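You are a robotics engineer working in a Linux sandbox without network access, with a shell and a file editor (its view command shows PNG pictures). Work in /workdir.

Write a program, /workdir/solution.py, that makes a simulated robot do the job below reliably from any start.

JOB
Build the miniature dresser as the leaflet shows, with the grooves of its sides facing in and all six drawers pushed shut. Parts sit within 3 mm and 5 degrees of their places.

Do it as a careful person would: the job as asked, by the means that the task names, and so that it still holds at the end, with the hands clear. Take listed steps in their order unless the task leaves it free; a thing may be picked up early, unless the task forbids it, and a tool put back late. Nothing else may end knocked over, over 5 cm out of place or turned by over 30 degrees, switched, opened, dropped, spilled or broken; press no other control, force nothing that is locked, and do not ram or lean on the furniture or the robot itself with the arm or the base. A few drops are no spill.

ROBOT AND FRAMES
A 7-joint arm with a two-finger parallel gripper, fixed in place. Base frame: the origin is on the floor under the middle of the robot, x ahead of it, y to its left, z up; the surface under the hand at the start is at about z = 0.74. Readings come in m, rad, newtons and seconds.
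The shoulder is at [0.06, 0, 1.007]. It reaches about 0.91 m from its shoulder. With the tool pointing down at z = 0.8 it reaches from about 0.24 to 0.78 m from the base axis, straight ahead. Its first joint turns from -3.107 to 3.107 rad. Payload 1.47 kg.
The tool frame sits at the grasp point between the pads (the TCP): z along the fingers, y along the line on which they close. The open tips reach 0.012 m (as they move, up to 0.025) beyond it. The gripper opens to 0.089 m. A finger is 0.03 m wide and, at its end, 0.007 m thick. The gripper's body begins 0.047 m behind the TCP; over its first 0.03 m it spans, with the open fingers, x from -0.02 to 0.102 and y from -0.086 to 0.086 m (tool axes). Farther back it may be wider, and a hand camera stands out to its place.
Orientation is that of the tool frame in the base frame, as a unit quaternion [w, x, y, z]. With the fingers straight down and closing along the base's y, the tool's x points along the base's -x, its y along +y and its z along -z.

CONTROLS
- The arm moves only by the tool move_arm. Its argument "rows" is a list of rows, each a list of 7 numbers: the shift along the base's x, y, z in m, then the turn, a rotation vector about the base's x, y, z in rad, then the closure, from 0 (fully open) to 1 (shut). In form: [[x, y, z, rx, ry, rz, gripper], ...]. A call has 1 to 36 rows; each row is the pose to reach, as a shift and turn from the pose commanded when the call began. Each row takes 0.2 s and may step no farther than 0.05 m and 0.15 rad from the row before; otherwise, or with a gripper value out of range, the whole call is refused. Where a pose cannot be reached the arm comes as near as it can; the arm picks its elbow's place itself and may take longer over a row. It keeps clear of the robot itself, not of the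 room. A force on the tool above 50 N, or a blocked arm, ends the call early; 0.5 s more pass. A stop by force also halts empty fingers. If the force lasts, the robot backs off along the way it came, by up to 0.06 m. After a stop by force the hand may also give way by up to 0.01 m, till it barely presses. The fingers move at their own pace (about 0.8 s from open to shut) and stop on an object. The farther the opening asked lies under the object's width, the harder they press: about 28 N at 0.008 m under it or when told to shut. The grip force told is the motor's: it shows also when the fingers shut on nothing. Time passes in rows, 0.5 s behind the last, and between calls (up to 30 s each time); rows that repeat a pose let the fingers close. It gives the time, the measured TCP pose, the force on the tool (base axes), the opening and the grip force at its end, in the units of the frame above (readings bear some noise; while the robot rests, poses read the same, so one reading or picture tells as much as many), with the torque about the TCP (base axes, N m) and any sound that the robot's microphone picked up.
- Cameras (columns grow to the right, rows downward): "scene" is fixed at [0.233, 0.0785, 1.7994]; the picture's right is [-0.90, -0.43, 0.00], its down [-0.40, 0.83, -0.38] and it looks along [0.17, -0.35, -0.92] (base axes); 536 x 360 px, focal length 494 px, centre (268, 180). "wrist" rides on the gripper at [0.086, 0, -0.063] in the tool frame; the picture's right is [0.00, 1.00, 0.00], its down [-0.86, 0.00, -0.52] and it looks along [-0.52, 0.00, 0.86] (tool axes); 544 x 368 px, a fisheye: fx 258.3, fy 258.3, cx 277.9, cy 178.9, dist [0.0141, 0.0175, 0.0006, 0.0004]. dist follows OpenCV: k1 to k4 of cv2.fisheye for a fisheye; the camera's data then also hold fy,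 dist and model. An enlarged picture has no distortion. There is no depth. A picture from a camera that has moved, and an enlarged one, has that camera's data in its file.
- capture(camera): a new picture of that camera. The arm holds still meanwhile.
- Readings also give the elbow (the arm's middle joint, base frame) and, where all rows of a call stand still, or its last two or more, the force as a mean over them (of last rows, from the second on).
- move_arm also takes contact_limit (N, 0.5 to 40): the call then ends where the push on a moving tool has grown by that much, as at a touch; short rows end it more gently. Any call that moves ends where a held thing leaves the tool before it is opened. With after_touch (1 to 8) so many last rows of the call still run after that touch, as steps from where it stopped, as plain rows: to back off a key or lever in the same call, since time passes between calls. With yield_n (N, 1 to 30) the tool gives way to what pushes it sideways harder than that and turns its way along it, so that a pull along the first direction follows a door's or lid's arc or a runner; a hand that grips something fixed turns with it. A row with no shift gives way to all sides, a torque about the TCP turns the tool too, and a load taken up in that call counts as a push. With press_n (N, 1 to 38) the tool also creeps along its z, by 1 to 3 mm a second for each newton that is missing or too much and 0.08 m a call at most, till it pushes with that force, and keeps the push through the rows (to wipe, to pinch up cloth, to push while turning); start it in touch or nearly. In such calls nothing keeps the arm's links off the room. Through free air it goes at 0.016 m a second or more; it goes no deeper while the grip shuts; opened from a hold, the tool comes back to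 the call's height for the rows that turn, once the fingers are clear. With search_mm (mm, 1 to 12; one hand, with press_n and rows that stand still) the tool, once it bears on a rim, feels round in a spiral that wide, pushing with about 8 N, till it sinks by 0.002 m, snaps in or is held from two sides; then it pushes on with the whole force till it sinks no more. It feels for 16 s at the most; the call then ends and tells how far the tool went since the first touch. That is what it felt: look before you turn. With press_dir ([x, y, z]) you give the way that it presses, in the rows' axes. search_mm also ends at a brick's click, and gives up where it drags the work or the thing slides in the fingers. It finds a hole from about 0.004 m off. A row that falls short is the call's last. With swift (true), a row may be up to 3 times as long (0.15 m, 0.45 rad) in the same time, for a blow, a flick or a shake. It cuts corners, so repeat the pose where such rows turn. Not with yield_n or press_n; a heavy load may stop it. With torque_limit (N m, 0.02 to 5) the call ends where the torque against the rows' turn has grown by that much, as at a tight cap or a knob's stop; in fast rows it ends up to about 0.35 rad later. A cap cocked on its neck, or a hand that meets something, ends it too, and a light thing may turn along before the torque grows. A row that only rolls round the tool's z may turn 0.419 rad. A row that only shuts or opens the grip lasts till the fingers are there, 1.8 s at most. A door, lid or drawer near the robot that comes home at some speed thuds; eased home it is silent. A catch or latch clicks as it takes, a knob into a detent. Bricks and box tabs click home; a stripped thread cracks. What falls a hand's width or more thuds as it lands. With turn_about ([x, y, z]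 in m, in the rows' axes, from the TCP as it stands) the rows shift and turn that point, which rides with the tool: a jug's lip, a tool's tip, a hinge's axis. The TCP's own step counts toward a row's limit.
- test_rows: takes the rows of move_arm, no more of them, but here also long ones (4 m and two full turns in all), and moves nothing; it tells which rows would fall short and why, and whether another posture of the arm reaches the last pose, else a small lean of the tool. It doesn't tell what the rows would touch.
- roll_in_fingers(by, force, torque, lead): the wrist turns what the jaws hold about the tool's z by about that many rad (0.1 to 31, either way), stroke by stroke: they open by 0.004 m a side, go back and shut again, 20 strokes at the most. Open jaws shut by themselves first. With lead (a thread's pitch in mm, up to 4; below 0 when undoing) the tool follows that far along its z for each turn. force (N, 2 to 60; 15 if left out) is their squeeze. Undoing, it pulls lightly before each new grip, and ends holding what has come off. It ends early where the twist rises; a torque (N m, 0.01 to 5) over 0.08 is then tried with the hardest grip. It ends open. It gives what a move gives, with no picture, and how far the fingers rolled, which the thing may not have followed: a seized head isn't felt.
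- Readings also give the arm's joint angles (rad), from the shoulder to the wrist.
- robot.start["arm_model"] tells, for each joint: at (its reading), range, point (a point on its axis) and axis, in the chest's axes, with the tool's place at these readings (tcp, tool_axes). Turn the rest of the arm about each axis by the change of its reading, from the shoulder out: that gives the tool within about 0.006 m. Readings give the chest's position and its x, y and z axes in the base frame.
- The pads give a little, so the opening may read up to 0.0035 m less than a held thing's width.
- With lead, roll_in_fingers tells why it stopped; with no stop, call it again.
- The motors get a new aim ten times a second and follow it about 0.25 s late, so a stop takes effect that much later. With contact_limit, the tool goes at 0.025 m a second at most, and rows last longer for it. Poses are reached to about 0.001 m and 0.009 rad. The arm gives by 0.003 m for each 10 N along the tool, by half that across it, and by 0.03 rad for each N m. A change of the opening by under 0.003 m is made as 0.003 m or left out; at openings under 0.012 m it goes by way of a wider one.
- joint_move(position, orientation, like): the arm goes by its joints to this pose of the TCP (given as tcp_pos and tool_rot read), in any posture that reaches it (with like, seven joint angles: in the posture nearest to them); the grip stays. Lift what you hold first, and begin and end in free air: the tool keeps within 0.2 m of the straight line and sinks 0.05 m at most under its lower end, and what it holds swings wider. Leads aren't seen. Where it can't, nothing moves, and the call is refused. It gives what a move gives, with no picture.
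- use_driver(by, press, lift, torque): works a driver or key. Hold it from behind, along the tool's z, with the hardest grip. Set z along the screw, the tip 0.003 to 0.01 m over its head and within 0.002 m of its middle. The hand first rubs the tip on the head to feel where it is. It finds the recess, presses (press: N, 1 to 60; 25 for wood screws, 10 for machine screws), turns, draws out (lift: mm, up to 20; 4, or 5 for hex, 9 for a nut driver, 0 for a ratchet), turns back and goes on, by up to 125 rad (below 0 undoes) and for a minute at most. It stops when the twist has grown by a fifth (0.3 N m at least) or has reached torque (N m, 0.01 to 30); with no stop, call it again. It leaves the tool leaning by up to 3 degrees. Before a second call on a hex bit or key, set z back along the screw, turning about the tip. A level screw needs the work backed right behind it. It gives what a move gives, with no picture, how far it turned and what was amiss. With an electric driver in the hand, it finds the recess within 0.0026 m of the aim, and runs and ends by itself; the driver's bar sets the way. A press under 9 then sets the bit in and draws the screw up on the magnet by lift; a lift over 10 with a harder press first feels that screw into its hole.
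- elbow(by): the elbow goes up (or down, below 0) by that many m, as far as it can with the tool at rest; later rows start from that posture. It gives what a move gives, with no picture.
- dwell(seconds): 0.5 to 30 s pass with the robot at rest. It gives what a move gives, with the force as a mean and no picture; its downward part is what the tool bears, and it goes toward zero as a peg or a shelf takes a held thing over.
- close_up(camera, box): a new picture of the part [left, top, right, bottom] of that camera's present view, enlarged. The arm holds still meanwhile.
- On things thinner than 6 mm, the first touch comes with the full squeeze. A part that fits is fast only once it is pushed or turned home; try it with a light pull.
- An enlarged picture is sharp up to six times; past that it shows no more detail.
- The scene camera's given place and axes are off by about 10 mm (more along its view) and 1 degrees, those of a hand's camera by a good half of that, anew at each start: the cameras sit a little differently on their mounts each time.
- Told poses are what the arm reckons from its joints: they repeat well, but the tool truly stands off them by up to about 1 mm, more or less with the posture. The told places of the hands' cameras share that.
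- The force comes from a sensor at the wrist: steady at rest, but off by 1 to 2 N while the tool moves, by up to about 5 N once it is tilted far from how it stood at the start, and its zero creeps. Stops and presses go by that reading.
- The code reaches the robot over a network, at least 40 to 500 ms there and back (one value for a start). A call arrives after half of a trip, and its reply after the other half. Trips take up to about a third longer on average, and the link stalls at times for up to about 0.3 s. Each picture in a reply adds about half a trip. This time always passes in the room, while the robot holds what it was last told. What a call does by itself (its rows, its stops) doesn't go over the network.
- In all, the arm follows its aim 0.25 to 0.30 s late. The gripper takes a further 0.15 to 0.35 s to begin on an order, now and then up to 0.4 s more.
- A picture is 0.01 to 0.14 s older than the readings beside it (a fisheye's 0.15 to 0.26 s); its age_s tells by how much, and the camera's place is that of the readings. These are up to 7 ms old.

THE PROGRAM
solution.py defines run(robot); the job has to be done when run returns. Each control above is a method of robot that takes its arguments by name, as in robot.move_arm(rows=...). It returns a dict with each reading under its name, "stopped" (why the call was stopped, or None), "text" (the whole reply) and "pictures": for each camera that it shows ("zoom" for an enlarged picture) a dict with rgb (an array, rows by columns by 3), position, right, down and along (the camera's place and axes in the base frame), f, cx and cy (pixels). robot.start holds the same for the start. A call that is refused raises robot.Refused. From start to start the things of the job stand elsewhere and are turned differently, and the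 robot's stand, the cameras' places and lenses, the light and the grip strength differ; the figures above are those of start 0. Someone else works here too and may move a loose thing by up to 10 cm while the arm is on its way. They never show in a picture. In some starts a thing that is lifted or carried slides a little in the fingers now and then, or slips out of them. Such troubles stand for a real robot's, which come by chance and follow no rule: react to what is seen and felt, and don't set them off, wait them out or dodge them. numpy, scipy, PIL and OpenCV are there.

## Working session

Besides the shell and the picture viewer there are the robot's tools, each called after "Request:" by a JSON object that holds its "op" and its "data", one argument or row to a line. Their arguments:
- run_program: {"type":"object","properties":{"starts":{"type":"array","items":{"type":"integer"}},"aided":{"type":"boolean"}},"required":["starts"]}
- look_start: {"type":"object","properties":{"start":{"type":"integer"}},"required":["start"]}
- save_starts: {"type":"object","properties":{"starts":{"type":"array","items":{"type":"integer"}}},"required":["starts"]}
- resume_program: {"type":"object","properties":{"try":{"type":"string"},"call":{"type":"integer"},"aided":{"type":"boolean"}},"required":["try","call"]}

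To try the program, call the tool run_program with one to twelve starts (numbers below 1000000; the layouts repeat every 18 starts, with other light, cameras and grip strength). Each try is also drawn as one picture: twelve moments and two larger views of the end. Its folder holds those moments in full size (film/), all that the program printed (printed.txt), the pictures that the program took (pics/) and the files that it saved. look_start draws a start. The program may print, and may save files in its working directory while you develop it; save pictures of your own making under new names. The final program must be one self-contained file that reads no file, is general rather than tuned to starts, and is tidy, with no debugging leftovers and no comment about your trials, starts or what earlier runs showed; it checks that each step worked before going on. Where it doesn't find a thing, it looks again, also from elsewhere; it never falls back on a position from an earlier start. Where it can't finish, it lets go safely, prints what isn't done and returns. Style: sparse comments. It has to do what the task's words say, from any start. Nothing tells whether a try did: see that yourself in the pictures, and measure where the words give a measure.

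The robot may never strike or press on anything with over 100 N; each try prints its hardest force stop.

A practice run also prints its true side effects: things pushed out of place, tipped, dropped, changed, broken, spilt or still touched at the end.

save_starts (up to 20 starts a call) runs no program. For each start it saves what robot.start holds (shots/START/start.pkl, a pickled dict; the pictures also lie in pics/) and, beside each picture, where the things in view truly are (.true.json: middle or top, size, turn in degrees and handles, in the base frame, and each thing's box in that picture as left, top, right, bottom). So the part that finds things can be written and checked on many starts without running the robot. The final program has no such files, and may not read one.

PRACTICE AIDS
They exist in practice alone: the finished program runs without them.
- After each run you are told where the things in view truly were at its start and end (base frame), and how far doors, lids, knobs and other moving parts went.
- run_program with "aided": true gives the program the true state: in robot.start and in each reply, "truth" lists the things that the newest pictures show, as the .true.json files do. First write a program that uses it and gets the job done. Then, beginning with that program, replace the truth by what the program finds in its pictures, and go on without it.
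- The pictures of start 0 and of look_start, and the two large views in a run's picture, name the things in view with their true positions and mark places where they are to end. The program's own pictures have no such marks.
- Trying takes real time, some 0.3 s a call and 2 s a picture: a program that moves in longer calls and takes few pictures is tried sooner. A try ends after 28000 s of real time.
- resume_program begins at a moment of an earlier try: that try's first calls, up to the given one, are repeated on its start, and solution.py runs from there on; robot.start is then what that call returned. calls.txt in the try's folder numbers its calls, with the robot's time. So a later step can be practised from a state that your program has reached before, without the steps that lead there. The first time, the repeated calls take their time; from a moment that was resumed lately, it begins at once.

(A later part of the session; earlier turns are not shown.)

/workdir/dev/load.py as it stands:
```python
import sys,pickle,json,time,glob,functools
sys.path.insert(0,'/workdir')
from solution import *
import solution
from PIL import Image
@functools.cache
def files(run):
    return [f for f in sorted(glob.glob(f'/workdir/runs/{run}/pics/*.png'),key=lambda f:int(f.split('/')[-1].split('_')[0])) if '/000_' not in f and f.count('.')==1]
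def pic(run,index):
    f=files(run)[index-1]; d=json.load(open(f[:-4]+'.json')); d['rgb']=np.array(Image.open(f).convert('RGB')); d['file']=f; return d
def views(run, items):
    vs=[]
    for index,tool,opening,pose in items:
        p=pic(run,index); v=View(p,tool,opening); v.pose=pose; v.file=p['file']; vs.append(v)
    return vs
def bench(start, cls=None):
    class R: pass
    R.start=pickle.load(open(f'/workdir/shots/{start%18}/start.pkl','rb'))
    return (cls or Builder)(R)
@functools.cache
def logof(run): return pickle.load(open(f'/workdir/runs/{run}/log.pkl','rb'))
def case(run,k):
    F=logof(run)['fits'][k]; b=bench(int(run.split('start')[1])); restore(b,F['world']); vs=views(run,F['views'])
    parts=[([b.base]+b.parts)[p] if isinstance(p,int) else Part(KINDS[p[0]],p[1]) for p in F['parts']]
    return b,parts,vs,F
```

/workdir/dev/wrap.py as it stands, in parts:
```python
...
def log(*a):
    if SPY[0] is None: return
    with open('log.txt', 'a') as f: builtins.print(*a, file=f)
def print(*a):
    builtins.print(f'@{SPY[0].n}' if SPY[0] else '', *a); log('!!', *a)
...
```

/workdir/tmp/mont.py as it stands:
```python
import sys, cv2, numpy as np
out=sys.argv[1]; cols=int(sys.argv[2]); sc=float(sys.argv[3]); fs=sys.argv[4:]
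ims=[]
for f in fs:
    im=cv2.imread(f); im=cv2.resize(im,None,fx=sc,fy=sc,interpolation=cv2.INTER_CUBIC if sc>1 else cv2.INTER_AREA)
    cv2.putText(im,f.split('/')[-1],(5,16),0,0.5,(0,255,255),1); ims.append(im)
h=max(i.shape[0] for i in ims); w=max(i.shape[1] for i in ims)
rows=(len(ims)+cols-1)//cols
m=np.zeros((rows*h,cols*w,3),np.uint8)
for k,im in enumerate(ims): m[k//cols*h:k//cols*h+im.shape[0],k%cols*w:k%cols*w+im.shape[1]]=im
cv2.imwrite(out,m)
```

View /workdir/tmp/m.png

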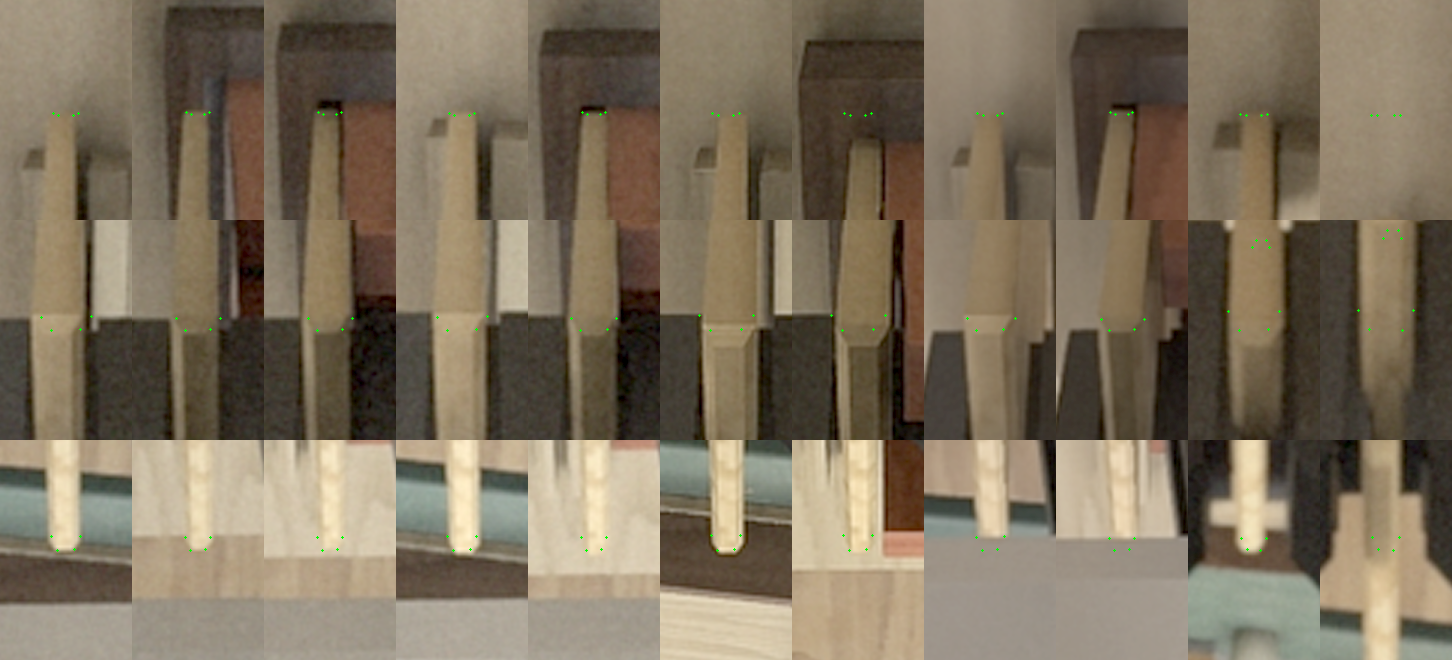

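```bash
cd /workdir; python3 - <<'E'
import re,glob,numpy as np
for run in sorted(glob.glob('runs/014_*')):
    first=True
    for l in open(run+'/log.txt'):
        if l.startswith('  take'): first=True
        m=re.match(r'  fit (\d+) @(\d+) (\w+) held: d=\[([^]]*)\]\[([^]]*)\].*sup=([\d.]+)',l)
        if m:
            d=np.array(m[4].split(),float); r=np.array(m[5].split(),float)
            if m[3]!='back' and (np.abs(d).max()>(2.2 if first else 1.2) or np.abs(r).max()>1.5): print(run[-2:],m[1],m[2],m[3],'first' if first else '',d,r,m[6])
            first=False
E
grep -n 'back held' runs/014_start40/log.txt | cut -c1-90;  grep -A22 '== back' runs/014_start40/log.txt | grep move_arm | sed -e 's/ q=\[.*\]//'
```

```text
36 19 133 side  [0.12 0.03 3.24] [-0.4   0.68 -0.08] 0.69
36 58 237 shelf  [ 2.8   0.11 -2.85] [-0.08  0.41 -0.25] 0.71
36 60 240 shelf  [-1.63 -0.28  2.17] [ 0.22 -0.68  0.24] 0.76
36 122 491 drawer  [-1.42  0.47  1.04] [-0.66  1.66 -0.77] 0.64
36 132 593 drawer  [ 0.25 -0.37 -0.14] [0.32 4.6  0.25] 0.73
40 103 364 shelf first [-2.04 -0.44  2.26] [-0.39 -1.02  0.49] 0.84
40 146 510 drawer  [-0.71 -0.09  0.47] [0.   2.07 0.18] 0.71
40 166 591 drawer  [-0.8   0.07  0.26] [-0.03  1.99 -0.13] 0.72
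46 76 301 shelf  [ 0.52  0.62 -0.33] [-0.56  3.35 -0.82] 0.79
46 112 437 drawer  [0.27 1.01 0.35] [0.04 3.32 0.11] 0.75
46 145 557 drawer  [ 0.82  0.36 -0.16] [ 0.19 -1.93  0.25] 0.68
49 138 452 drawer  [-1.01 -1.47 -0.09] [ 0.02 -0.03  0.11] 0.74
51 129 519 drawer  [-1.12 -0.2   1.05] [-0.22  1.7  -0.29] 0.69
232:  fit 49 @195 back held: d=[-0.35  0.29 -0.79][-0.6   0.42 -0.07] err=[1.02 0.09 0.89]
235:  fit 50 @199 back held: d=[-0.19  0.06  0.02][0.18 0.03 0.07] err=[0.88 0.1  0.82][0.
238:  fit 52 @202 back held: d=[-0.13 -0.08 -0.1 ][0.15 0.03 0.03] err=[0.86 0.1  0.82][0.
243:  fit 54 @206 back held: d=[-0.76  0.11 -0.83][-0.09 -2.56 -0.1 ] err=[1.13 0.09 1.43]
245:  fit 55 @209 back held: d=[ 0.94 -0.2  -0.42][0.11 1.17 0.02] err=[1.09 0.1  1.27][0.
248:  fit 57 @212 back held: d=[0.32 0.19 1.02][-0.02  1.29  0.14] err=[0.87 0.11 0.83][0.
251:  fit 59 @215 back held: d=[-0.19 -0.08  0.02][-0.07  0.15  0.03] err=[0.88 0.1  0.82]
256:  fit 61 @219 back held: d=[ 0.47 -0.02  0.34][-0.02  0.86  0.06] err=[1.45 0.11 1.19]
  [186] move_arm rows=22 lim=None t=339.9 p=[500.6 296.6 913.4] F=[ 0.2 -0.3 -0.2] w=56.0 
  [187] move_arm rows=4 lim=None t=341.4 p=[495.9 339.4 910.4] F=[ 0.4 -0.8  0. ] w=56.0 
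  [188] move_arm rows=1 lim=None t=342.9 p=[495.5 339.6 910.4] F=[ 0.2 -0.5  0.2] w=22.0 
  [191] move_arm rows=12 lim=6.0 t=347.8 p=[496.9 339.  850.4] F=[ 0.  -0.4  0. ] w=22.0 
  [192] move_arm rows=1 lim=None t=349.2 p=[496.7 339.1 850.3] F=[ 0.  -0.3  0.2] w=4.1 
  [193] move_arm rows=6 lim=None t=351.1 p=[496.7 339.1 875.6] F=[ 0.2 -0.5 -0.2] w=4.1 
  [196] move_arm rows=13 lim=None t=356.2 p=[493.8  69.7 998.6] F=[ 0.1 -0.3  0. ] w=4.1 
  [197] move_arm rows=4 lim=None t=357.6 p=[495.3  69.4 885.4] F=[ 0.5 -0.6 -0.4] w=4.1 
  [200] move_arm rows=5 lim=6.0 t=361.0 p=[491.3  71.2 872.6] F=[ 0.4 -0.4  0.1] w=4.1 
  [203] move_arm rows=1 lim=6.0 t=363.6 p=[491.4  70.8 872.4] F=[ 0.3 -0.5  0. ] w=4.1 
  [204] move_arm rows=15 lim=7.0 t=367.2 p=[491.5  70.5 857.5] F=[-0.2  0.   2.7] w=4.1 
  [207] move_arm rows=7 lim=None t=370.9 p=[491.3  70.6 871.4] F=[ 0.  -0.7 -0.5] w=4.1 
```

```bash
cd /workdir; grep -B6 -A3 'left the tool' runs/014_start*/log.txt | grep -v '^--' | sed -e 's/ q=\[[^]]*\]//' -e 's/err=\[[^]]*\]\[[^]]*\]//' -e 's/runs.014_start//' -e 's/.log.txt//'| cut -c1-160 | head -45
```

```text
36-  fit 94 @379 drawer: d=[ 0.54 -0.65 -0.23][-0.7  -0.76  0.02]  sup=0.58 bal=0.56 ev=53 n=543
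36-    identify drawer[-131.   42.   -7.][  0.  -1. -88.] same=True
36-  [380] move_arm rows=11 lim=6.0 t=650.5 p=[ 574.4 -215.6  777.2] F=[ 0.5 -0.9 -0.2] w=68.4 
36-  [381] move_arm rows=1 lim=None t=651.9 p=[ 574.4 -215.5  777.1] F=[ 0.3 -1.1 -0.2] w=51.2 
36-  [382] move_arm rows=5 lim=None t=653.6 p=[ 574.2 -215.1  802.9] F=[ 0.3 -1.  -0.6] w=51.2 
36-  fit 95 @384 drawer held: d=[-0.67 -0.58 -0.14][-0.05  0.26 -0.34]  sup=0.65 bal=0.52 ev=60 n=381
36:  [385] move_arm rows=18 lim=None t=656.7 p=[ 574.1 -215.4  892.8] F=[ 0.5 -0.8 -0.9] w=41.5 STOP stopped in row 4: the held thing left the tool; the command
36:!! bottom left drawer: the arm was stopped on its way (stopped in row 4: the held thing left the tool; the commanded pose is now the measured one)
36-  [386] move_arm rows=9 lim=None t=659.2 p=[ 581.  -220.   959.9] F=[-0.3  1.7  0.7] w=41.5 
36-  [387] move_arm rows=1 lim=None t=660.9 p=[ 581.  -220.5  959.7] F=[-0.5  1.7  0.6] w=88.8 
36-  [390] move_arm rows=5 lim=None t=663.8 p=[ 489.5 -313.   960.5] F=[-0.3  1.7  0.4] w=88.8 
36-    identify drawer[234. -55.  -7.][  0.  -0. -15.] same=True
36-  [509] move_arm rows=12 lim=6.0 t=887.0 p=[ 220.5 -400.5  778.8] F=[-0.6 -0.3 -0.6] w=69.6 
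36-  [510] move_arm rows=1 lim=None t=888.2 p=[ 220.5 -400.5  778.9] F=[-0.7 -0.3 -0.5] w=50.8 
36-  [511] move_arm rows=6 lim=None t=890.0 p=[ 219.9 -400.8  803.3] F=[-0.4 -0.4 -1.1] w=50.8 
36-  fit 126 @513 drawer held: d=[-0.78 -0.03  0.54][-0.07 -0.11 -0.19]  sup=0.66 bal=0.58 ev=60 n=362
36-  [514] move_arm rows=26 lim=None t=897.8 p=[ 282.7 -347.6  929. ] F=[-0.8 -0.3 -1. ] w=50.8 
36:  [515] move_arm rows=20 lim=None t=901.0 p=[ 317.1 -306.5  929.4] F=[-0.6 -0.4 -0.7] w=41.5 STOP stopped in row 14: the held thing left the tool; the comman
36:!! middle right drawer: the arm was stopped on its way (stopped in row 14: the held thing left the tool; the commanded pose is now the measured one)
36-  [516] move_arm rows=7 lim=None t=903.0 p=[ 336.9 -307.2  960.1] F=[-0.9  1.6 -0.1] w=41.5 
36-   planned [-1.03 -0.27 -0.04  2.43  0.65  0.95 -1.71]
36-  [517] joint_move rows=0 lim=None t=904.9 p=[ 336.5 -307.   960.1] F=[-1.3  1.5  0.3] w=41.5 
46-  [581] move_arm rows=11 lim=6.0 t=1092.0 p=[720.1 231.8 779.3] F=[-0.3  0.3 -0.2] w=69.2 
46-  [582] move_arm rows=1 lim=None t=1094.2 p=[720.1 231.9 779.5] F=[-0.2  0.5 -0.1] w=50.7 
46-  [583] move_arm rows=6 lim=None t=1096.2 p=[720.1 231.8 804.3] F=[-0.4  0.2 -0.6] w=50.7 
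46-  fit 151 @585 drawer held: d=[ 0.12 -1.11 -0.61][ 0.12 -0.46 -0.22]  sup=0.62 bal=0.52 ev=65 n=574
46-  fit 152 @585 drawer held: d=[ 0.12 -1.12 -0.61][ 0.13 -0.46 -0.21]  sup=0.62 bal=0.53 ev=65 n=574
46-  set down [165. -50. -20.]
46:  [586] move_arm rows=10 lim=None t=1100.9 p=[511.6 307.4 813.1] F=[ 0.   0.4 -0.1] w=40.1 STOP stopped in row 9: the held thing left the tool; the commanded
46:!! upper right drawer: the arm was stopped on its way (stopped in row 9: the held thing left the tool; the commanded pose is now the measured one)
46-  [587] move_arm rows=7 lim=None t=1103.2 p=[464.1 352.3 960.6] F=[ 0.1  0.3 -0.4] w=43.1 
46-  [588] move_arm rows=1 lim=None t=1105.0 p=[464.2 352.3 960.6] F=[ 0.1  0.3 -0.3] w=88.7 
46-  [591] move_arm rows=6 lim=None t=1108.5 p=[555.4 262.2 960.2] F=[-0.1  0.5 -0.2] w=88.7 
```

```bash
cd /workdir; sed -n 180,186p runs/014_start40/calls.txt | cut -c1-260; grep -c OFF runs/014_start*/log.txt; grep -B1 -A2 OFF runs/014_start40/log.txt | sed -e 's/ q=\[[^]]*\]//' -e 's/err=\[[^]]*\]\[[^]]*\]//' | cut -c1-120 | sed -n 40,80p
```

```text
180 328.0 s dwell
181 328.2 s close_up
182 330.1 s move_arm
183 332.4 s move_arm
184 333.6 s dwell
185 333.8 s close_up
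186 339.9 s move_arm
runs/014_start36/log.txt:7
runs/014_start40/log.txt:20
runs/014_start44/log.txt:6
runs/014_start46/log.txt:20
runs/014_start49/log.txt:20
runs/014_start51/log.txt:25
--
  [780] move_arm rows=9 lim=None t=1401.8 p=[ 528.6 -244.8  961.4] F=[ 0.4 -0.6  2.5] w=88.8 
   OFF [ 1.17 -0.29  0.89] 0.2839333910419889
  [783] move_arm rows=9 lim=None t=1405.7 p=[ 297.5 -323.4  960.4] F=[-1.  -0.6  1.3] w=88.8 
   planned [-0.73 -0.28  0.04  2.44 -0.64  0.99  1.76]
--
  [791] move_arm rows=7 lim=None t=1432.8 p=[452.1 291.5 961.5] F=[-0.3 -0.2  1.7] w=88.8 
   OFF [-0.21  0.94  1.15] 0.2635729453734845
  [794] move_arm rows=7 lim=None t=1436.3 p=[451.4 106.2 960.8] F=[-0.6 -0.5  1.6] w=88.8 
  [797] move_arm rows=7 lim=None t=1440.0 p=[451.5 -79.4 960.9] F=[-0.4 -0.4  1.6] w=88.8 
--
  [826] move_arm rows=27 lim=None t=1498.4 p=[473.2 539.8 961.2] F=[-0.6 -0.3  1.2] w=88.8 
   OFF [ 0.52 -0.89  0.92] 0.2858480837832478
   planned [ 1.13  0.82 -0.07  0.96 -0.5   1.41  1.7 ]
  [827] joint_move rows=0 lim=None t=1500.8 p=[472.7 541.  959.6] F=[-0.6 -0.2  1.2] w=88.8 
--
  [875] move_arm rows=7 lim=None t=1584.5 p=[451.1 -80.6 960.8] F=[-0.3 -1.8  1.8] w=88.8 
   OFF [-0.91 -1.16  0.35] 0.23580662854826814
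   planned [-0.07 -0.41  0.06  2.58 -0.64  0.78  1.45]
  [876] joint_move rows=0 lim=None t=1586.1 p=[452.2 -79.8 960.3] F=[-0.7 -0.3  1.8] w=88.8 
--
  [930] move_arm rows=9 lim=None t=1681.0 p=[507.6 -78.1 961.5] F=[ 0.  -0.2  1.9] w=88.8 
   OFF [0.31 0.95 1.04] 0.0351714786009753
  [933] move_arm rows=8 lim=None t=1685.5 p=[ 297.9 -164.5  960.7] F=[-0.3 -0.4  1.9] w=88.8 
  [936] move_arm rows=9 lim=None t=1690.4 p=[ 527.4 -244.2  961.4] F=[-0.5 -0.5  1.9] w=88.8 
--
  [1053] move_arm rows=7 lim=None t=1902.5 p=[318.3 480.7 961.6] F=[-1.  -1.   2.2] w=88.8 
   OFF [ 0.55 -0.4   1.34] 0.39113616790296113
    judge rail[-335. -138.   -5.][-2. -0.  0.] 0.68 views 2 like 0.65
    judge drawer[ 394. -191.   -7.][-127.  127.   -1.] 0.46 views 2 like 0.43
--
  [1060] move_arm rows=27 lim=None t=1932.3 p=[474.  539.4 960.4] F=[-1.  -0.3  0.3] w=88.8 
   OFF [ 1.32 -1.29  0.12] 0.15651826079045922
   planned [ 1.13  0.82 -0.07  0.96 -0.5   1.41  1.7 ]
  [1061] joint_move rows=0 lim=None t=1934.7 p=[472.7 541.3 960.2] F=[-1.2 -0.2  0.5] w=88.8 
--
  [1138] move_arm rows=27 lim=None t=2079.1 p=[473.7 539.7 959.9] F=[-0.3 -0.7  0.6] w=88.8 
   OFF [ 1.02 -0.99 -0.38] 0.4372349246129188
   planned [ 1.13  0.82 -0.07  0.96 -0.5   1.41  1.7 ]
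  [1139] joint_move rows=0 lim=None t=2080.8 p=[472.6 540.5 960.8] F=[-0.8 -0.1  0. ] w=88.8 
--
```

```bash
cd /workdir; grep calib runs/014_start*/log.txt | cut -c1-140; sed -n 227,266p runs/014_start44/log.txt | sed -e 's/err=\[[^]]*\]\[[^]]*\]//' -e 's/the force on the tool changed.*//' | cut -c1-190 | grep -v 'judge\|identify\|FOUND'; cat dev/plan_test.py
```

```text
runs/014_start36/log.txt:  calib [  9.91   0.86 -12.19] [-0.33 -0.37 -0.07] 0.81 [ 436.62 -295.3   768.32] [  -0.    -0.  -134.9]
runs/014_start40/log.txt:  calib [4.75 2.81 2.13] [ 0.04 -0.02 -0.09] 0.88 [467.48 100.36 768.69] [ -0.    -0.02 -90.05]
runs/014_start44/log.txt:  calib [ 3.65  0.52 -0.41] [ 0.02 -0.21 -0.02] 0.83 [437.02 507.83 768.75] [ -0.01   0.01 -45.31]
runs/014_start46/log.txt:  calib [ 3.48 -1.73 -6.86] [0.12 0.12 0.2 ] 0.86 [365.56 437.29 768.38] [  0.     0.01 -44.81]
runs/014_start49/log.txt:  calib [ 3.41  2.52 -4.6 ] [-0.31 -0.02 -0.21] 0.86 [468.28  49.54 768.49] [ -0.     0.   -89.63]
runs/014_start51/log.txt:  calib [ 3.37  7.07 -9.14] [-0.02 -0.01 -0.03] 0.87 [472.43 471.88 768.92] [ -0.01   0.01 -44.53]
== back mark 188 t=345
  take back[-270.   33.   31.][-177.    0.    0.] cost 1.28 room 9 g [-34.   0. 101.] [ 0.21 -0.   -0.98] [1.17 0.94 0.03 0.85 0.16 1.23 1.93]
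  [189] move_arm rows=8 lim=None t=348.8 p=[299.6 685.7 929.2] F=[ 0.2 -0.3  0.4] w=56.4 q=[1.16 0.94 0.06 0.79 0.12 1.28 1.95] 
  [190] move_arm rows=1 lim=None t=349.8 p=[298.9 685.7 908.8] F=[ 0.7 -0.5 -0.3] w=56.4 q=[1.15 0.93 0.06 0.86 0.13 1.22 1.94] 
  [191] move_arm rows=1 lim=None t=351.3 p=[298.9 685.7 908.7] F=[ 0.6 -0.3  0. ] w=22.4 q=[1.16 0.93 0.06 0.86 0.13 1.22 1.94] 
  fit 35 @193 back: d=[-0.03 -0.65  0.07][0.99 0.3  0.23]  sup=0.63 bal=0.57 ev=27 n=241
  [194] move_arm rows=12 lim=6.0 t=356.1 p=[291.5 695.7 849.7] F=[ 0.7 -0.3 -0.2] w=22.4 q=[1.17 0.98 0.06 0.95 0.13 1.07 1.93] 
  [195] move_arm rows=1 lim=None t=357.6 p=[291.5 695.7 849.4] F=[ 0.8  0.  -0.2] w=4.0 q=[1.17 0.98 0.06 0.95 0.13 1.07 1.93] 
  [196] move_arm rows=5 lim=None t=359.3 p=[291.7 696.2 874.4] F=[ 0.4 -0.3 -0.5] w=4.0 q=[1.17 0.97 0.06 0.9  0.13 1.13 1.94] 
  fit 36 @198 back held: d=[-0.51 -0.11 -1.59][ 0.03 -0.67  0.39]  sup=0.53 bal=0.46 ev=11 n=136
  fit 37 @198 back held: d=[ 0.88 -0.02 -5.09][ 0.09 -3.31  0.26]  sup=0.49 bal=0.42 ev=8 n=149
!! back: there is no free way
  set down [-270.09   35.73  -19.71]
  [199] move_arm rows=1 lim=None t=362.0 p=[291.2 695.1 872.3] F=[ 0.4 -0.3 -0.6] w=4.0 q=[1.18 0.97 0.06 0.9  0.12 1.13 1.94] 
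  [200] move_arm rows=12 lim=4.0 t=365.2 p=[292.  695.8 849.8] F=[-0.2 -0.3  0.5] w=4.0 q=[1.17 0.99 0.06 0.93 0.12 1.08 1.93] STOP stopped in row 12: 
  [201] move_arm rows=1 lim=None t=366.6 p=[292.  695.8 849.7] F=[0.3 0.  0.2] w=11.9 q=[1.18 0.99 0.06 0.93 0.12 1.08 1.93] 
  [202] move_arm rows=8 lim=None t=368.9 p=[297.6 684.4 907.6] F=[ 0.4 -0.5 -0.3] w=11.9 q=[1.16 0.9  0.06 0.92 0.12 1.18 1.93] 
  [203] move_arm rows=15 lim=None t=372.8 p=[207.6 752.9 960.5] F=[ 0.8 -0.7 -0.4] w=11.9 q=[ 1.42  0.8   0.06  1.08 -0.48  0.88  0.91] 
  [204] move_arm rows=1 lim=None t=374.5 p=[207.6 752.  960.4] F=[ 0.9 -0.7 -0.8] w=88.4 q=[ 1.42  0.79  0.06  1.08 -0.48  0.88  0.91] 
  [207] move_arm rows=6 lim=None t=377.9 p=[299.3 659.8 960. ] F=[ 0.8 -0.8 -0.9] w=88.4 q=[ 1.22  0.49  0.06  1.58 -0.47  0.63  0.81] 
  [210] move_arm rows=4 lim=None t=380.7 p=[192.1 643.7 960.2] F=[ 1.2 -0.5 -0.7] w=88.4 q=[ 1.39  0.37  0.06  1.74 -0.58  0.66  1.06] 
== back mark 212 t=382
  take back[-270.   31.   31.][ -0.  -9. 180.] cost 0.55 room 9 g [ 31.   0. 102.] [ 0.  0. -1.] [ 1.28  1.05 -0.01  0.63 -0.04  1.37  2.07]
  [213] move_arm rows=15 lim=None t=387.2 p=[282.7 691.4 909.9] F=[ 0.2 -0.2 -0.1] w=88.4 q=[ 1.29  1.04 -0.03  0.64 -0.02  1.37  2.07] 
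  [214] move_arm rows=1 lim=None t=389.1 p=[282.7 691.  908.9] F=[ 0.5 -0.4 -0.3] w=21.5 q=[ 1.29  1.04 -0.03  0.65 -0.02  1.36  2.07] 
  fit 38 @216 back: d=[-0.15  0.16  0.27][ 0.07 -0.35  0.06]  sup=0.59 bal=0.55 ev=24 n=219
  [217] move_arm rows=11 lim=6.0 t=393.6 p=[286.5 695.9 850.1] F=[ 0.7 -0.1 -0.1] w=21.5 q=[ 1.29  1.09 -0.04  0.73 -0.03  1.24  2.08] 
  [218] move_arm rows=1 lim=None t=395.1 p=[286.8 695.7 849.7] F=[ 0.9  0.1 -0.3] w=4.0 q=[ 1.29  1.09 -0.04  0.73 -0.03  1.24  2.07] 
  [219] move_arm rows=5 lim=None t=396.9 p=[286.6 695.9 874.3] F=[ 0.6 -0.3 -0.7] w=4.0 q=[ 1.29  1.09 -0.04  0.66 -0.03  1.31  2.07] 
  fit 39 @221 back held: d=[ 0.39  0.21 -0.64][ 0.08 -0.02  0.09]  sup=0.52 bal=0.48 ev=13 n=171
  fit 40 @221 back held: d=[ 3.69  0.26 -1.94][0.11 0.11 0.16]  sup=0.51 bal=0.47 ev=13 n=184
  [222] move_arm rows=13 lim=None t=401.8 p=[476.6 505.8 998.9] F=[ 0.1  0.1 -0.6] w=4.0 q=[ 0.92  0.71 -0.06  0.94  0.03  1.49  1.66] 
  [223] move_arm rows=4 lim=None t=403.4 p=[477.1 504.6 883.9] F=[ 0.4  0.1 -0.3] w=4.0 q=[ 0.92  0.72 -0.06  1.25  0.03  1.17  1.66] 
  fit 41 @225 back held: d=[-0.59 -0.39 -0.94][0.01 0.5  0.1 ]  sup=0.58 bal=0.53 ev=17 n=147
  fit 42 @225 back held: d=[-3.33 -0.46 -2.69][-0.1   7.64  0.11]  sup=0.59 bal=0.36 ev=16 n=123
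import sys; sys.path.insert(0,'/workdir/dev')
from load import *
for i in map(int,sys.argv[1:]):
    truth=sum((json.load(open(f'/workdir/shots/{i}/pics/000_{c}.true.json'))['things'] for c in ('scene','wrist')),[])
    b=bench(i); b.base.pose=base_from_truth(truth); from_truth(b,truth); out=[]; t=time.time()
    b.leaflet=leaflet(-260,235,112); b.holders=[p.corners for p in b.parts if p.kind.name!='drawer']
    for slot in SLOTS:
        ps=[p for p in b.loose if p.kind is slot.kind]
        if not ps: continue
        pick=b.plan(slot,ps)
        for k in range(3):
            if pick: break
            def take(p): b.pk=p; return True
            def down(pose): out.append('MOVE '+brief(b,b.pk.part)); b.pk.part.pose=pose; out.append('-> '+brief(b,b.pk.part))
            b.take,b.set_down=take,down
            try: b.make_room(slot)
            except Trouble as e: out.append(str(e)); break
            pick=b.plan(slot,ps)
        part=pick.part if pick else ps[0]
        out.append(f'{slot.kind.name[:2]}{pick.cost:.1f}' if pick else 'NONE')
        LAST=part.pose if not pick else globals().get("LAST")
        part.slot=slot; part.pose=b.home@slot.seat
    print(i,len(b.parts),*out,f'{time.time()-t:.0f}s')
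    if 'NONE' in out:
        p=part=[q for q in b.parts if q.slot is SLOTS[14]][0]; p.slot=None; p.pose=LAST
        print(brief(b,p),'radius',norm((p.centre-b.arm.chain.shoulder)[:2]), 'robot at',apply(inv(b.home),b.arm.chain.shoulder)/MM)
        picks=list(b.picks(p,HANDLES[p.kind])); print(len(picks),[(np.round(k.grasp.pose[:3,2],1),round(k.cost,1),bool(b.strain([k.tool])),bool(b.strain([k.tool @ shift(z=-STANDOFF), k.tool, shift(z=25) @ k.tool]))) for k in picks]); print(b.free_places(p))
```

```bash
cd /workdir; awk '/\[515\]/{f=1} f' runs/014_start36/log.txt | grep -v 'move_arm\|OFF\|planned\|joint_move' | sed -e 's/err=\[[^]]*\]\[[^]]*\]//' | cut -c1-230 | head -40; for s in 40 46 51; do echo; grep '!!\|EXAMINED upper.*drawer' runs/014_start$s/log.txt | cut -c1-100 | head -9; done
```

```text
!! middle right drawer: the arm was stopped on its way (stopped in row 14: the held thing left the tool; the commanded pose is now the measured one)
  FOUND 15 drawer[383.  46.  -7.][  1.   0. 150.] drawer[ 300. -236.  -10.][-164.   -6.   -1.] rail[-335. -138.   -5.][   0.   -4. -180.]
    judge drawer[383.  46.  -7.][  1.   0. 150.] 0.68 views 3 like 0.64
    judge drawer[ 300. -236.   -9.][-164.   -6.   -1.] 0.57 views 3 like 0.43
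    judge rail[-335. -138.   -5.][   1.   -4. -180.] 0.65 views 3 like 0.64
    judge drawer[ 94. -14.  -2.][-13.  14. -90.] 0.44 views 3 like 0.68
    identify drawer[ 93. -15.  -1.][ 113. -117.  -21.] same=False
    judge drawer[ 93. -15.   3.][ 109. -111.  -31.] 0.71 views 5 like 0.71
  FOUND 16 drawer[383.  46.  -7.][  1.   0. 150.] drawer[ 300. -236.   -9.][-164.   -6.   -1.] rail[-335. -138.   -5.][   1.   -4. -180.] drawer[ 93. -15.   3.][ 109. -111.  -31.]
== middle right drawer mark 564 t=977
!! make room middle right drawer
  take drawer[383.  46.  -7.][  1.   0. 150.] cost 0.00 room 9 g [ 0.  0. 32.] [ 0.  0. -1.] [-1.35  0.62  0.    1.54  0.01  0.99 -0.04]
  fit 127 @569 drawer: d=[-0.31 -0.43  0.13][-0.06 -0.3  -0.32]  sup=0.70 bal=0.70 ev=103 n=609
    identify drawer[383.  45.  -7.][  0.   0. 150.] same=True
  fit 128 @574 drawer held: d=[ 0.07 -0.16  0.25][-0.09 -0.19 -0.22]  sup=0.53 bal=0.50 ev=35 n=510
  fit 129 @574 drawer held: d=[ 0.06 -0.15  0.26][-0.15 -0.19 -0.29]  sup=0.53 bal=0.49 ev=35 n=510
  set down [285. -50. -20.]
== middle right drawer mark 579 t=1008
  take drawer[286. -50.  -7.][  0.   0. 150.] cost 1.94 room 9 g [  0. -24.  30.] [ 0.    0.26 -0.97] [-1.28  0.53  0.    1.68  0.01  1.2   0.02]
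  fit 130 @583 drawer: d=[-0.7  -0.27 -0.01][-0.12  0.25 -0.18]  sup=0.74 bal=0.71 ev=94 n=477
    identify drawer[285. -50.  -7.][  0.   1. 150.] same=True
  fit 131 @588 drawer held: d=[ 0.06  1.28 -0.33][-0.23  0.02 -0.04]  sup=0.71 bal=0.54 ev=75 n=360
  fit 132 @593 drawer held: d=[ 0.25 -0.37 -0.14][0.32 4.6  0.25]  sup=0.73 bal=0.56 ev=71 n=363
  fit 133 @593 base+: d=[-0.25  3.    0.71][ 0.07  0.02 -0.21]  sup=0.55 bal=0.53 ev=38 n=365
  fit 134 @596 drawer held: d=[-0.    0.29 -0.21][ 0.02 -0.08 -0.01]  sup=0.78 bal=0.62 ev=76 n=339
  fit 135 @596 base+: d=[-0.38  3.51 -0.01][ 0.12  0.05 -0.12]  sup=0.54 bal=0.38 ev=45 n=504
  fit 136 @600 drawer held: d=[ 0.15 -0.13  0.24][ 0.27 -0.55  0.25]  sup=0.70 bal=0.53 ev=49 n=220
  pushed in: out 23.25 stop 23
  fit 137 @609 base+: d=[ 1.64  0.39 -0.25][ 0.04  0.   -0.12]  sup=0.19 bal=0.15 ev=-140 n=1013
  fit 138 @609 drawer: d=[0.31 3.7  0.25][-0.06  0.16 -0.23]  sup=0.90 bal=0.49 ev=37 n=104
  EXAMINED middle right drawer [0.31 3.7  0.25] 0.3
!! middle right drawer: the middle right drawer doesn't sit in its place
    judge drawer[ 94. -14.   3.][ 108. -114.  -30.] 0.58 views 3 like 0.70
    judge drawer[101. -15. -16.][-13.  -7.  85.] 0.41 views 3 like 0.46
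    identify drawer[101. -15. -16.][-14.  -8.  86.] same=True
    judge drawer[101. -15. -16.][-14.  -8.  86.] 0.46 views 4 like 0.47
  FOUND 15 drawer[ 300. -236.   -9.][-164.   -6.   -1.] rail[-335. -138.   -5.][   1.   -4. -180.] drawer[ 94. -14.   3.][ 108. -114.  -30.]
    judge drawer[ 301. -235.   -9.][-165.   -6.   -1.] 0.58 views 2 like 0.44
    judge rail[-335. -138.   -6.][   1.   -4. -180.] 0.65 views 3 like 0.65
    judge drawer[ 94. -14.   3.][ 108. -115.  -30.] 0.64 views 4 like 0.75

  EXAMINED upper left drawer [ 0.13 -0.97 -0.02] 0.3
!! make room upper right drawer
  EXAMINED upper right drawer [-1.05  3.89 -0.05] 0.6
!! upper right drawer: the upper right drawer doesn't sit in its place
!! make room upper right drawer
!! upper right drawer: no drawer can be brought to its place
!! make room upper right drawer
!! upper right drawer: no drawer can be brought to its place
!! make room upper right drawer

!! make room upper left drawer
  EXAMINED upper left drawer [-0.17 -2.79  0.81] 0.4
  EXAMINED upper left drawer [-0.45 -0.17 -0.  ] 0.4
!! make room upper right drawer
!! upper right drawer: the arm was stopped on its way (stopped in row 9: the held thing left the too
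  EXAMINED upper right drawer [-0.04 -3.69 -0.02] 0.1
  EXAMINED upper right drawer [ 0.   -3.56 -0.02] 0.1
  EXAMINED upper right drawer [-0.04 -3.4  -0.03] 0.1
!! upper right drawer: the upper right drawer doesn't sit in its place

!! make room middle left drawer
!! make room middle right drawer
!! make room upper left drawer
!! upper left drawer: the drawer isn't where it was
  EXAMINED upper left drawer [0.2  4.27 0.15] 2.5
!! upper left drawer: the upper left drawer doesn't sit in its place
  EXAMINED upper left drawer [0.11 4.58 0.17] 2.3
!! upper left drawer: the upper left drawer doesn't sit in its place
!! make room upper left drawer
```

```bash
cd /workdir; R=runs/014_start36; k40=$(grep -B1 'EXAMINED upper right drawer' runs/014_start40/log.txt | grep -o 'fit [0-9]*' | head -1 | cut -c5-); k51=$(grep -B1 'EXAMINED upper left drawer' runs/014_start51/log.txt | grep -o 'fit [0-9]*' | head -1 | cut -c5-); echo $k40 $k51; f=$(ls $R/pics/*_zoom.png | awk -F/ '{split($4,a,"_"); if (a[1]>0) print a[1], $0}' | sort -n | wc -l); python3 - <<'E'
from dev.load import *
L=logof('014_start36'); r=[x for x in L['reviews']]
for x in r[:4]: print(len(x['views']),[v[0] for v in x['views']])
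v=views('014_start36',r[3]['views'] if len(r[3]['views'])<8 else r[2]['views'])
cv2.imwrite('tmp/a.png',v[-1].rgb[...,::-1]); cv2.imwrite('tmp/b.png',v[-2].rgb[...,::-1])
E
python3 tmp/mont.py tmp/m.png 3 0.9 tmp/a.png $R/fit_135_0.jpg $R/fit_137_0.jpg runs/014_start40/fit_${k40}_0.jpg runs/014_start51/fit_${k51}_0.jpg runs/014_start51/fit_$((k51-1))_0.jpg
```

```text
168 141
 19 [7, 8, 9, 10, 11, 12, 13, 14, 15, 16, 17, 18, 19, 20, 21, 22, 23, 24, 25]
 3 [82, 83, 84]
 3 [87, 88, 89]
 3 [111, 112, 113]
```

View /workdir/tmp/m.png

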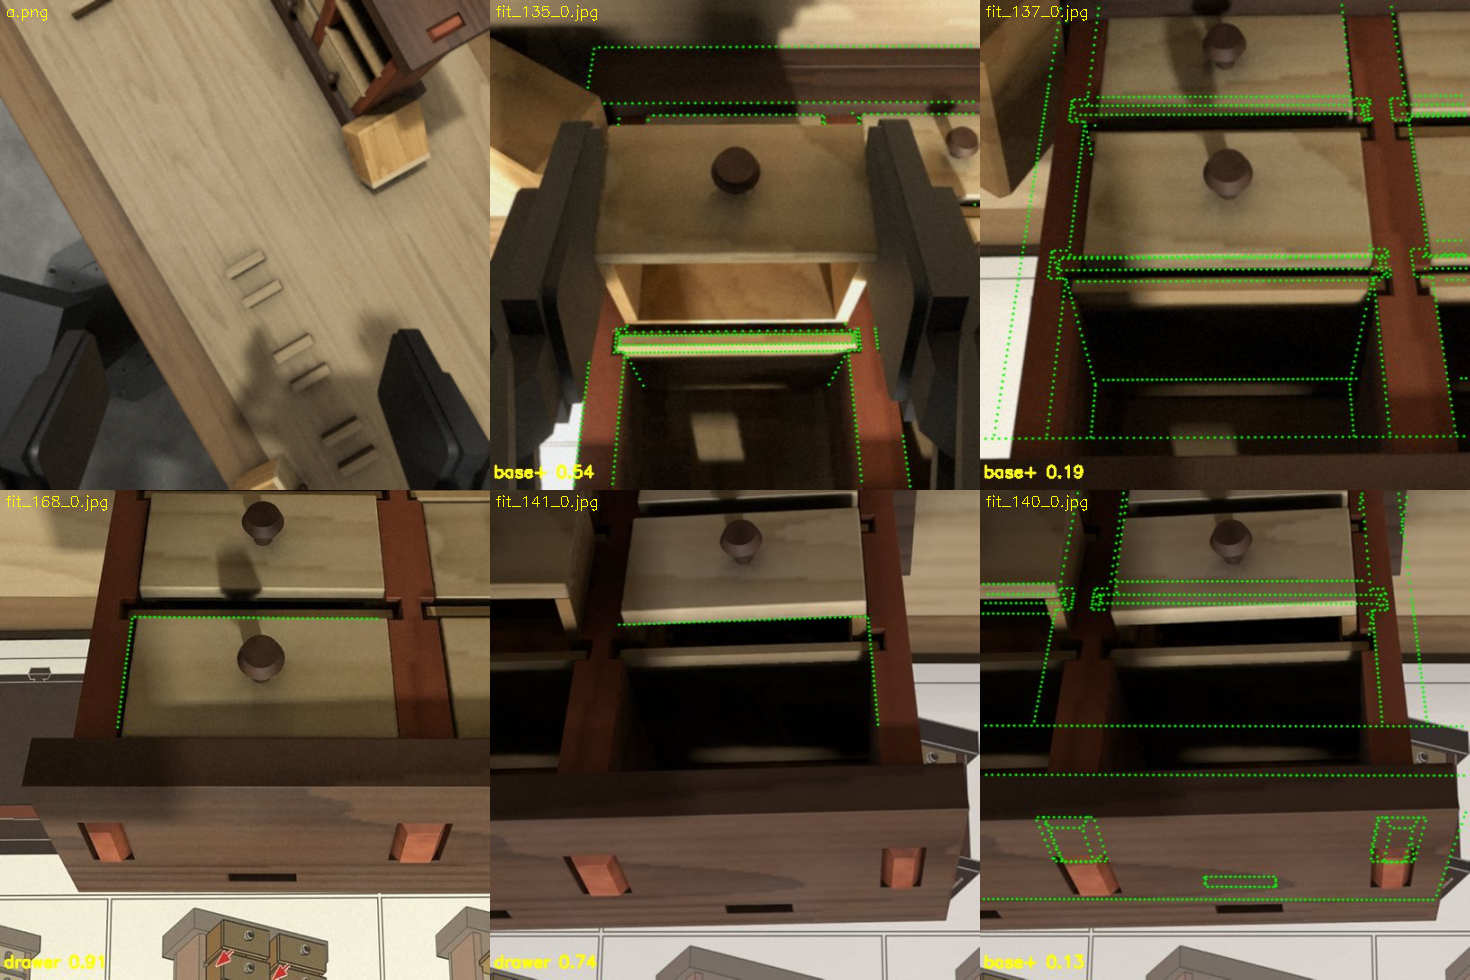

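```bash
cd /workdir; for s in 51 40; do grep 'base+\|==\|pushed\|EXAM\|STOP' runs/014_start$s/log.txt | sed -e 's/err=\[[^]]*\]\[[^]]*\]//' -e 's/ q=\[[^]]*\]//' -e 's/bal=.*//' -e 's/the force on the tool changed.*//'| awk '/== bottom right drawer/{f=1} f' | cut -c1-110 | head -$([ $s = 51 ] && echo 34 || echo 36) | tail -28; echo; done
```

```text
== middle left drawer mark 436 t=762
  [451] move_arm rows=13 lim=4.0 t=800.6 p=[364.3 339.9 782.4] F=[0.5 0.5 0.1] w=51.2 STOP stopped in row 13: 
== middle left drawer mark 453 t=804
  fit 115 @467 base+: d=[ 0.43 -0.04  1.36][-0.1   0.02 -0.01]  sup=0.31 
  fit 117 @470 base+: d=[0.36 1.27 1.04][-0.08 -0.03  0.08]  sup=0.31 
  pushed in: out 23.51 stop 23
  fit 119 @483 base+: d=[ 0.17 -0.09  0.77][ 0.07 -0.07 -0.01]  sup=0.18 
  EXAMINED middle left drawer [-0.38  0.13 -0.33] 1.4
== middle right drawer mark 483 t=852
  [498] move_arm rows=13 lim=4.0 t=886.7 p=[386.7 341.1 788.1] F=[-0.3  0.9  0.1] w=4.4 STOP stopped in row 13
== middle right drawer mark 500 t=890
  fit 126 @512 base+: d=[0.07 0.59 0.04][ 0.02 -0.01 -0.01]  sup=0.39 
  fit 128 @515 base+: d=[ 0.21  0.46 -0.06][ 0.   -0.01 -0.03]  sup=0.35 
  pushed in: out 21.84 stop 23
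  fit 130 @528 base+: d=[0.   0.5  0.11][ 0.   -0.04  0.1 ]  sup=0.11 
  EXAMINED middle right drawer [-0.47  0.86 -0.05] 1.4
== upper left drawer mark 528 t=934
== upper left drawer mark 545 t=966
  fit 136 @560 base+: d=[-0.5   0.45  0.24][ 0.04 -0.01  0.07]  sup=0.14 
  fit 138 @563 base+: d=[-1.54 -1.24 -0.73][ 0.04 -0.   -0.01]  sup=0.18 
  pushed in: out 24.15 stop 23
  fit 140 @576 base+: d=[-0.69  0.4   0.16][-0.03 -0.01  0.07]  sup=0.13 
  EXAMINED upper left drawer [0.2  4.27 0.15] 2.5
== upper left drawer mark 586 t=1038
  fit 145 @599 base+: d=[0.33 0.77 0.24][ 0.03 -0.    0.06]  sup=0.14 
  fit 147 @602 base+: d=[-0.23  0.32  0.51][0.01 0.   0.  ]  sup=0.16 
  pushed in: out 22.33 stop 23
  fit 149 @615 base+: d=[-0.91  0.24  0.25][ 0.02  0.01 -0.04]  sup=0.13 

  fit 134 @469 base+: d=[-2.32  2.73 -0.82][ 0.02 -0.03  0.11]  sup=0.67 
  pushed in: out 23.36 stop 23
  fit 136 @482 base+: d=[-2.29  2.38 -0.05][ 0.    0.09 -0.22]  sup=0.48 
  EXAMINED middle left drawer [-0.31 -1.6   0.51] 1.0
  fit 138 @489 base+: d=[-2.    2.31 -0.06][-0.    0.08 -0.19]  sup=0.49 
  EXAMINED middle left drawer [-0.04  0.51  0.18] 0.3
== middle right drawer mark 489 t=860
  fit 143 @503 base+: d=[-2.71  1.75 -0.31][-0.01  0.    0.1 ]  sup=0.54 
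  fit 145 @506 base+: d=[-1.34  2.48 -0.18][ 0.05  0.04 -0.23]  sup=0.47 
  pushed in: out 23.07 stop 23
  fit 147 @519 base+: d=[-1.2   1.36  0.65][-0.02  0.17 -0.2 ]  sup=0.29 
  EXAMINED middle right drawer [-1.74  2.21 -0.36] 1.2
== upper left drawer mark 519 t=910
  fit 152 @539 base+: d=[-1.48  4.33 -0.3 ][ 0.05 -0.03  0.4 ]  sup=0.72 
  fit 154 @542 base+: d=[-1.51  4.05 -0.28][ 0.07 -0.05  0.35]  sup=0.72 
  pushed in: out 23.28 stop 23
  fit 156 @555 base+: d=[-1.4   3.79 -0.1 ][-0.06 -0.1   0.31]  sup=0.57 
  EXAMINED upper left drawer [ 0.13 -0.97 -0.02] 0.3
== upper right drawer mark 555 t=983
== upper right drawer mark 570 t=1018
  fit 163 @584 base+: d=[-1.72  4.41 -0.37][0.03 0.   0.18]  sup=0.71 
  fit 165 @587 base+: d=[-2.1   3.24 -0.12][-0.02 -0.01 -0.07]  sup=0.48 
  pushed in: out 23.02 stop 23
  fit 167 @600 base+: d=[-1.32  2.08  0.67][ 0.14 -0.02 -0.1 ]  sup=0.40 
  EXAMINED upper right drawer [-1.05  3.89 -0.05] 0.6
== upper right drawer mark 705 t=1258
== upper right drawer mark 786 t=1408
== upper right drawer mark 864 t=1554
```

```bash
cd /workdir; for s in 51 40; do grep 'base+\|==\|pushed\|EXAM\|STOP' runs/014_start$s/log.txt | sed -e 's/err=\[[^]]*\]\[[^]]*\]//' -e 's/ q=\[[^]]*\]//' -e 's/bal=.*//' -e 's/the force on the tool changed.*//'| awk '/== upper right shelf/{f=1} /== middle left drawer/{f=0} f' | cut -c1-110 ; echo; done;  awk '/== bottom right drawer/{f=1} /== middle left drawer/{f=0} f' runs/014_start51/log.txt | sed -e 's/err=\[[^]]*\]\[[^]]*\]//' -e 's/ q=\[[^]]*\]//' | cut -c1-120 | tail -24
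```

```text
== upper right shelf mark 338 t=590
  fit 86 @355 base+: d=[-0.35  1.4   0.08][ 0.03 -0.03 -0.18]  sup=0.69 
  fit 88 @358 base+: d=[-0.16  1.38  0.03][ 0.01 -0.04 -0.22]  sup=0.61 
  pushed in: out 17.26 stop 17
  fit 90 @371 base+: d=[-0.11 -1.42 -0.06][ 0.08 -0.08  0.05]  sup=0.22 
  EXAMINED upper right shelf [-0.31  0.49 -0.06] 0.3
== bottom left drawer mark 371 t=645
  fit 95 @385 base+: d=[ 0.47 -0.68 -1.02][0.   0.02 0.05]  sup=0.13 
  fit 97 @388 base+: d=[0.28 2.22 1.71][-0.03 -0.02  0.07]  sup=0.30 
  pushed in: out 22.94 stop 23
  fit 99 @401 base+: d=[0.97 1.34 1.19][-0.02 -0.13  0.3 ]  sup=0.25 
  EXAMINED bottom left drawer [-0.06  0.55 -0.2 ] 0.5
== bottom right drawer mark 401 t=691
  fit 104 @420 base+: d=[ 0.47  0.88 -0.18][0.04 0.03 0.07]  sup=0.30 
  fit 106 @423 base+: d=[-0.39 -0.2   0.37][ 0.03 -0.01  0.04]  sup=0.28 
  pushed in: out 23.29 stop 23
  fit 108 @436 base+: d=[ 0.18  1.05 -0.64][ 0.01 -0.12  0.15]  sup=0.28 
  EXAMINED bottom right drawer [ 0.34  0.82 -0.18] 0.9

== upper right shelf mark 353 t=610
  fit 105 @369 base+: d=[-2.49  2.62 -0.45][ 0.    0.01 -0.14]  sup=0.68 
  fit 107 @372 base+: d=[-2.32  2.58 -0.51][ 0.    0.02 -0.12]  sup=0.68 
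  pushed in: out 17.16 stop 17
  fit 109 @385 base+: d=[-2.68  1.99 -0.24][-0.05  0.03 -0.22]  sup=0.62 
  EXAMINED upper right shelf [-0.09 -0.1   0.04] 0.1
== bottom left drawer mark 385 t=666
  fit 114 @401 base+: d=[-2.35  2.56 -0.21][-0.02  0.02 -0.01]  sup=0.68 
  fit 116 @404 base+: d=[-2.44  2.17 -0.16][-0.01 -0.01  0.  ]  sup=0.59 
  pushed in: out 22.74 stop 23
  fit 118 @417 base+: d=[-2.58  2.62 -0.16][-0.01  0.   -0.25]  sup=0.46 
  EXAMINED bottom left drawer [-0.26  0.17 -0.11] 0.3
== bottom right drawer mark 417 t=726
  fit 123 @432 base+: d=[-2.53  1.97 -0.42][-0.02  0.   -0.  ]  sup=0.70 
  fit 125 @435 base+: d=[-2.42  1.93 -0.2 ][ 0.03  0.03 -0.02]  sup=0.62 
  pushed in: out 23.19 stop 23
  fit 127 @448 base+: d=[-2.56  2.63 -0.56][ 0.14 -0.04 -0.24]  sup=0.65 
  EXAMINED bottom right drawer [ 0.28 -1.06  0.28] 0.5

  [415] move_arm rows=20 lim=None t=730.6 p=[464.  365.7 917.4] F=[ 0.3  0.9 -0.4] w=51.2 
  [416] move_arm rows=10 lim=None t=733.2 p=[432.  387.  928.6] F=[ 0.2  0.3 -0.4] w=51.2 
   planned [-0.03  0.23  0.89  2.01 -0.25  0.83 -2.95]
  [417] joint_move rows=0 lim=None t=734.5 p=[432.  386.5 928.1] F=[ 0.3  0.7 -0.7] w=51.2 
  [418] move_arm rows=5 lim=None t=737.0 p=[431.9 386.7 797.7] F=[ 0.2  0.9 -0.5] w=51.2 
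  fit 103 @420 drawer held: d=[-0.12 -0.09  1.03][-0.34 -1.12 -0.3 ]  sup=0.76 bal=0.71 ev=70 n=371
  fit 104 @420 base+: d=[ 0.47  0.88 -0.18][0.04 0.03 0.07]  sup=0.30 bal=0.28 ev=-20 n=315
  [421] move_arm rows=5 lim=6.0 t=740.4 p=[440.6 395.6 798.5] F=[ 0.2  1.  -0.8] w=51.2 
  fit 105 @423 drawer held: d=[-0.04  0.08  0.03][ 0.06  0.13 -0.02]  sup=0.77 bal=0.72 ev=72 n=371
  fit 106 @423 base+: d=[-0.39 -0.2   0.37][ 0.03 -0.01  0.04]  sup=0.28 bal=0.26 ev=-29 n=414
  [424] move_arm rows=1 lim=6.0 t=743.0 p=[440.5 395.6 798.6] F=[-0.1  0.8 -0.7] w=51.2 
  [425] move_arm rows=19 lim=7.0 t=747.5 p=[460.1 415.4 798.8] F=[ 0.4  0.7 -0.4] w=51.2 
  fit 107 @427 drawer held: d=[ 0.36 -0.19 -0.15][-0.11  0.2   0.08]  sup=0.74 bal=0.67 ev=48 n=275
  pushed in: out 23.29 stop 23
  [428] move_arm rows=1 lim=None t=750.2 p=[460.1 415.5 798.9] F=[ 0.   0.7 -0.5] w=59.2 
  [429] move_arm rows=4 lim=None t=751.7 p=[440.4 395.7 799.1] F=[ 0.1  0.6 -0.4] w=59.2 
  [430] move_arm rows=1 lim=None t=753.1 p=[440.5 395.9 799.2] F=[ 0.3  0.8 -0.5] w=22.4 
  [431] move_arm rows=4 lim=None t=754.6 p=[442.  396.  801.3] F=[ 0.4  0.9 -0.6] w=22.4 
  [432] move_arm rows=14 lim=9.0 t=758.0 p=[462.  416.6 801.4] F=[ 0.2  0.7 -0.6] w=22.4 
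  [433] move_arm rows=5 lim=None t=759.6 p=[441.7 395.7 830.9] F=[ 0.   0.9 -0.4] w=22.4 
  [434] move_arm rows=1 lim=None t=761.1 p=[441.5 396.1 830.9] F=[ 0.1  0.8 -0.4] w=72.4 
  fit 108 @436 base+: d=[ 0.18  1.05 -0.64][ 0.01 -0.12  0.15]  sup=0.28 bal=0.27 ev=-82 n=1151
  fit 109 @436 drawer: d=[ 0.34  0.82 -0.18][ 0.36 -0.19  0.78]  sup=0.88 bal=0.61 ev=29 n=101
  EXAMINED bottom right drawer [ 0.34  0.82 -0.18] 0.9
```

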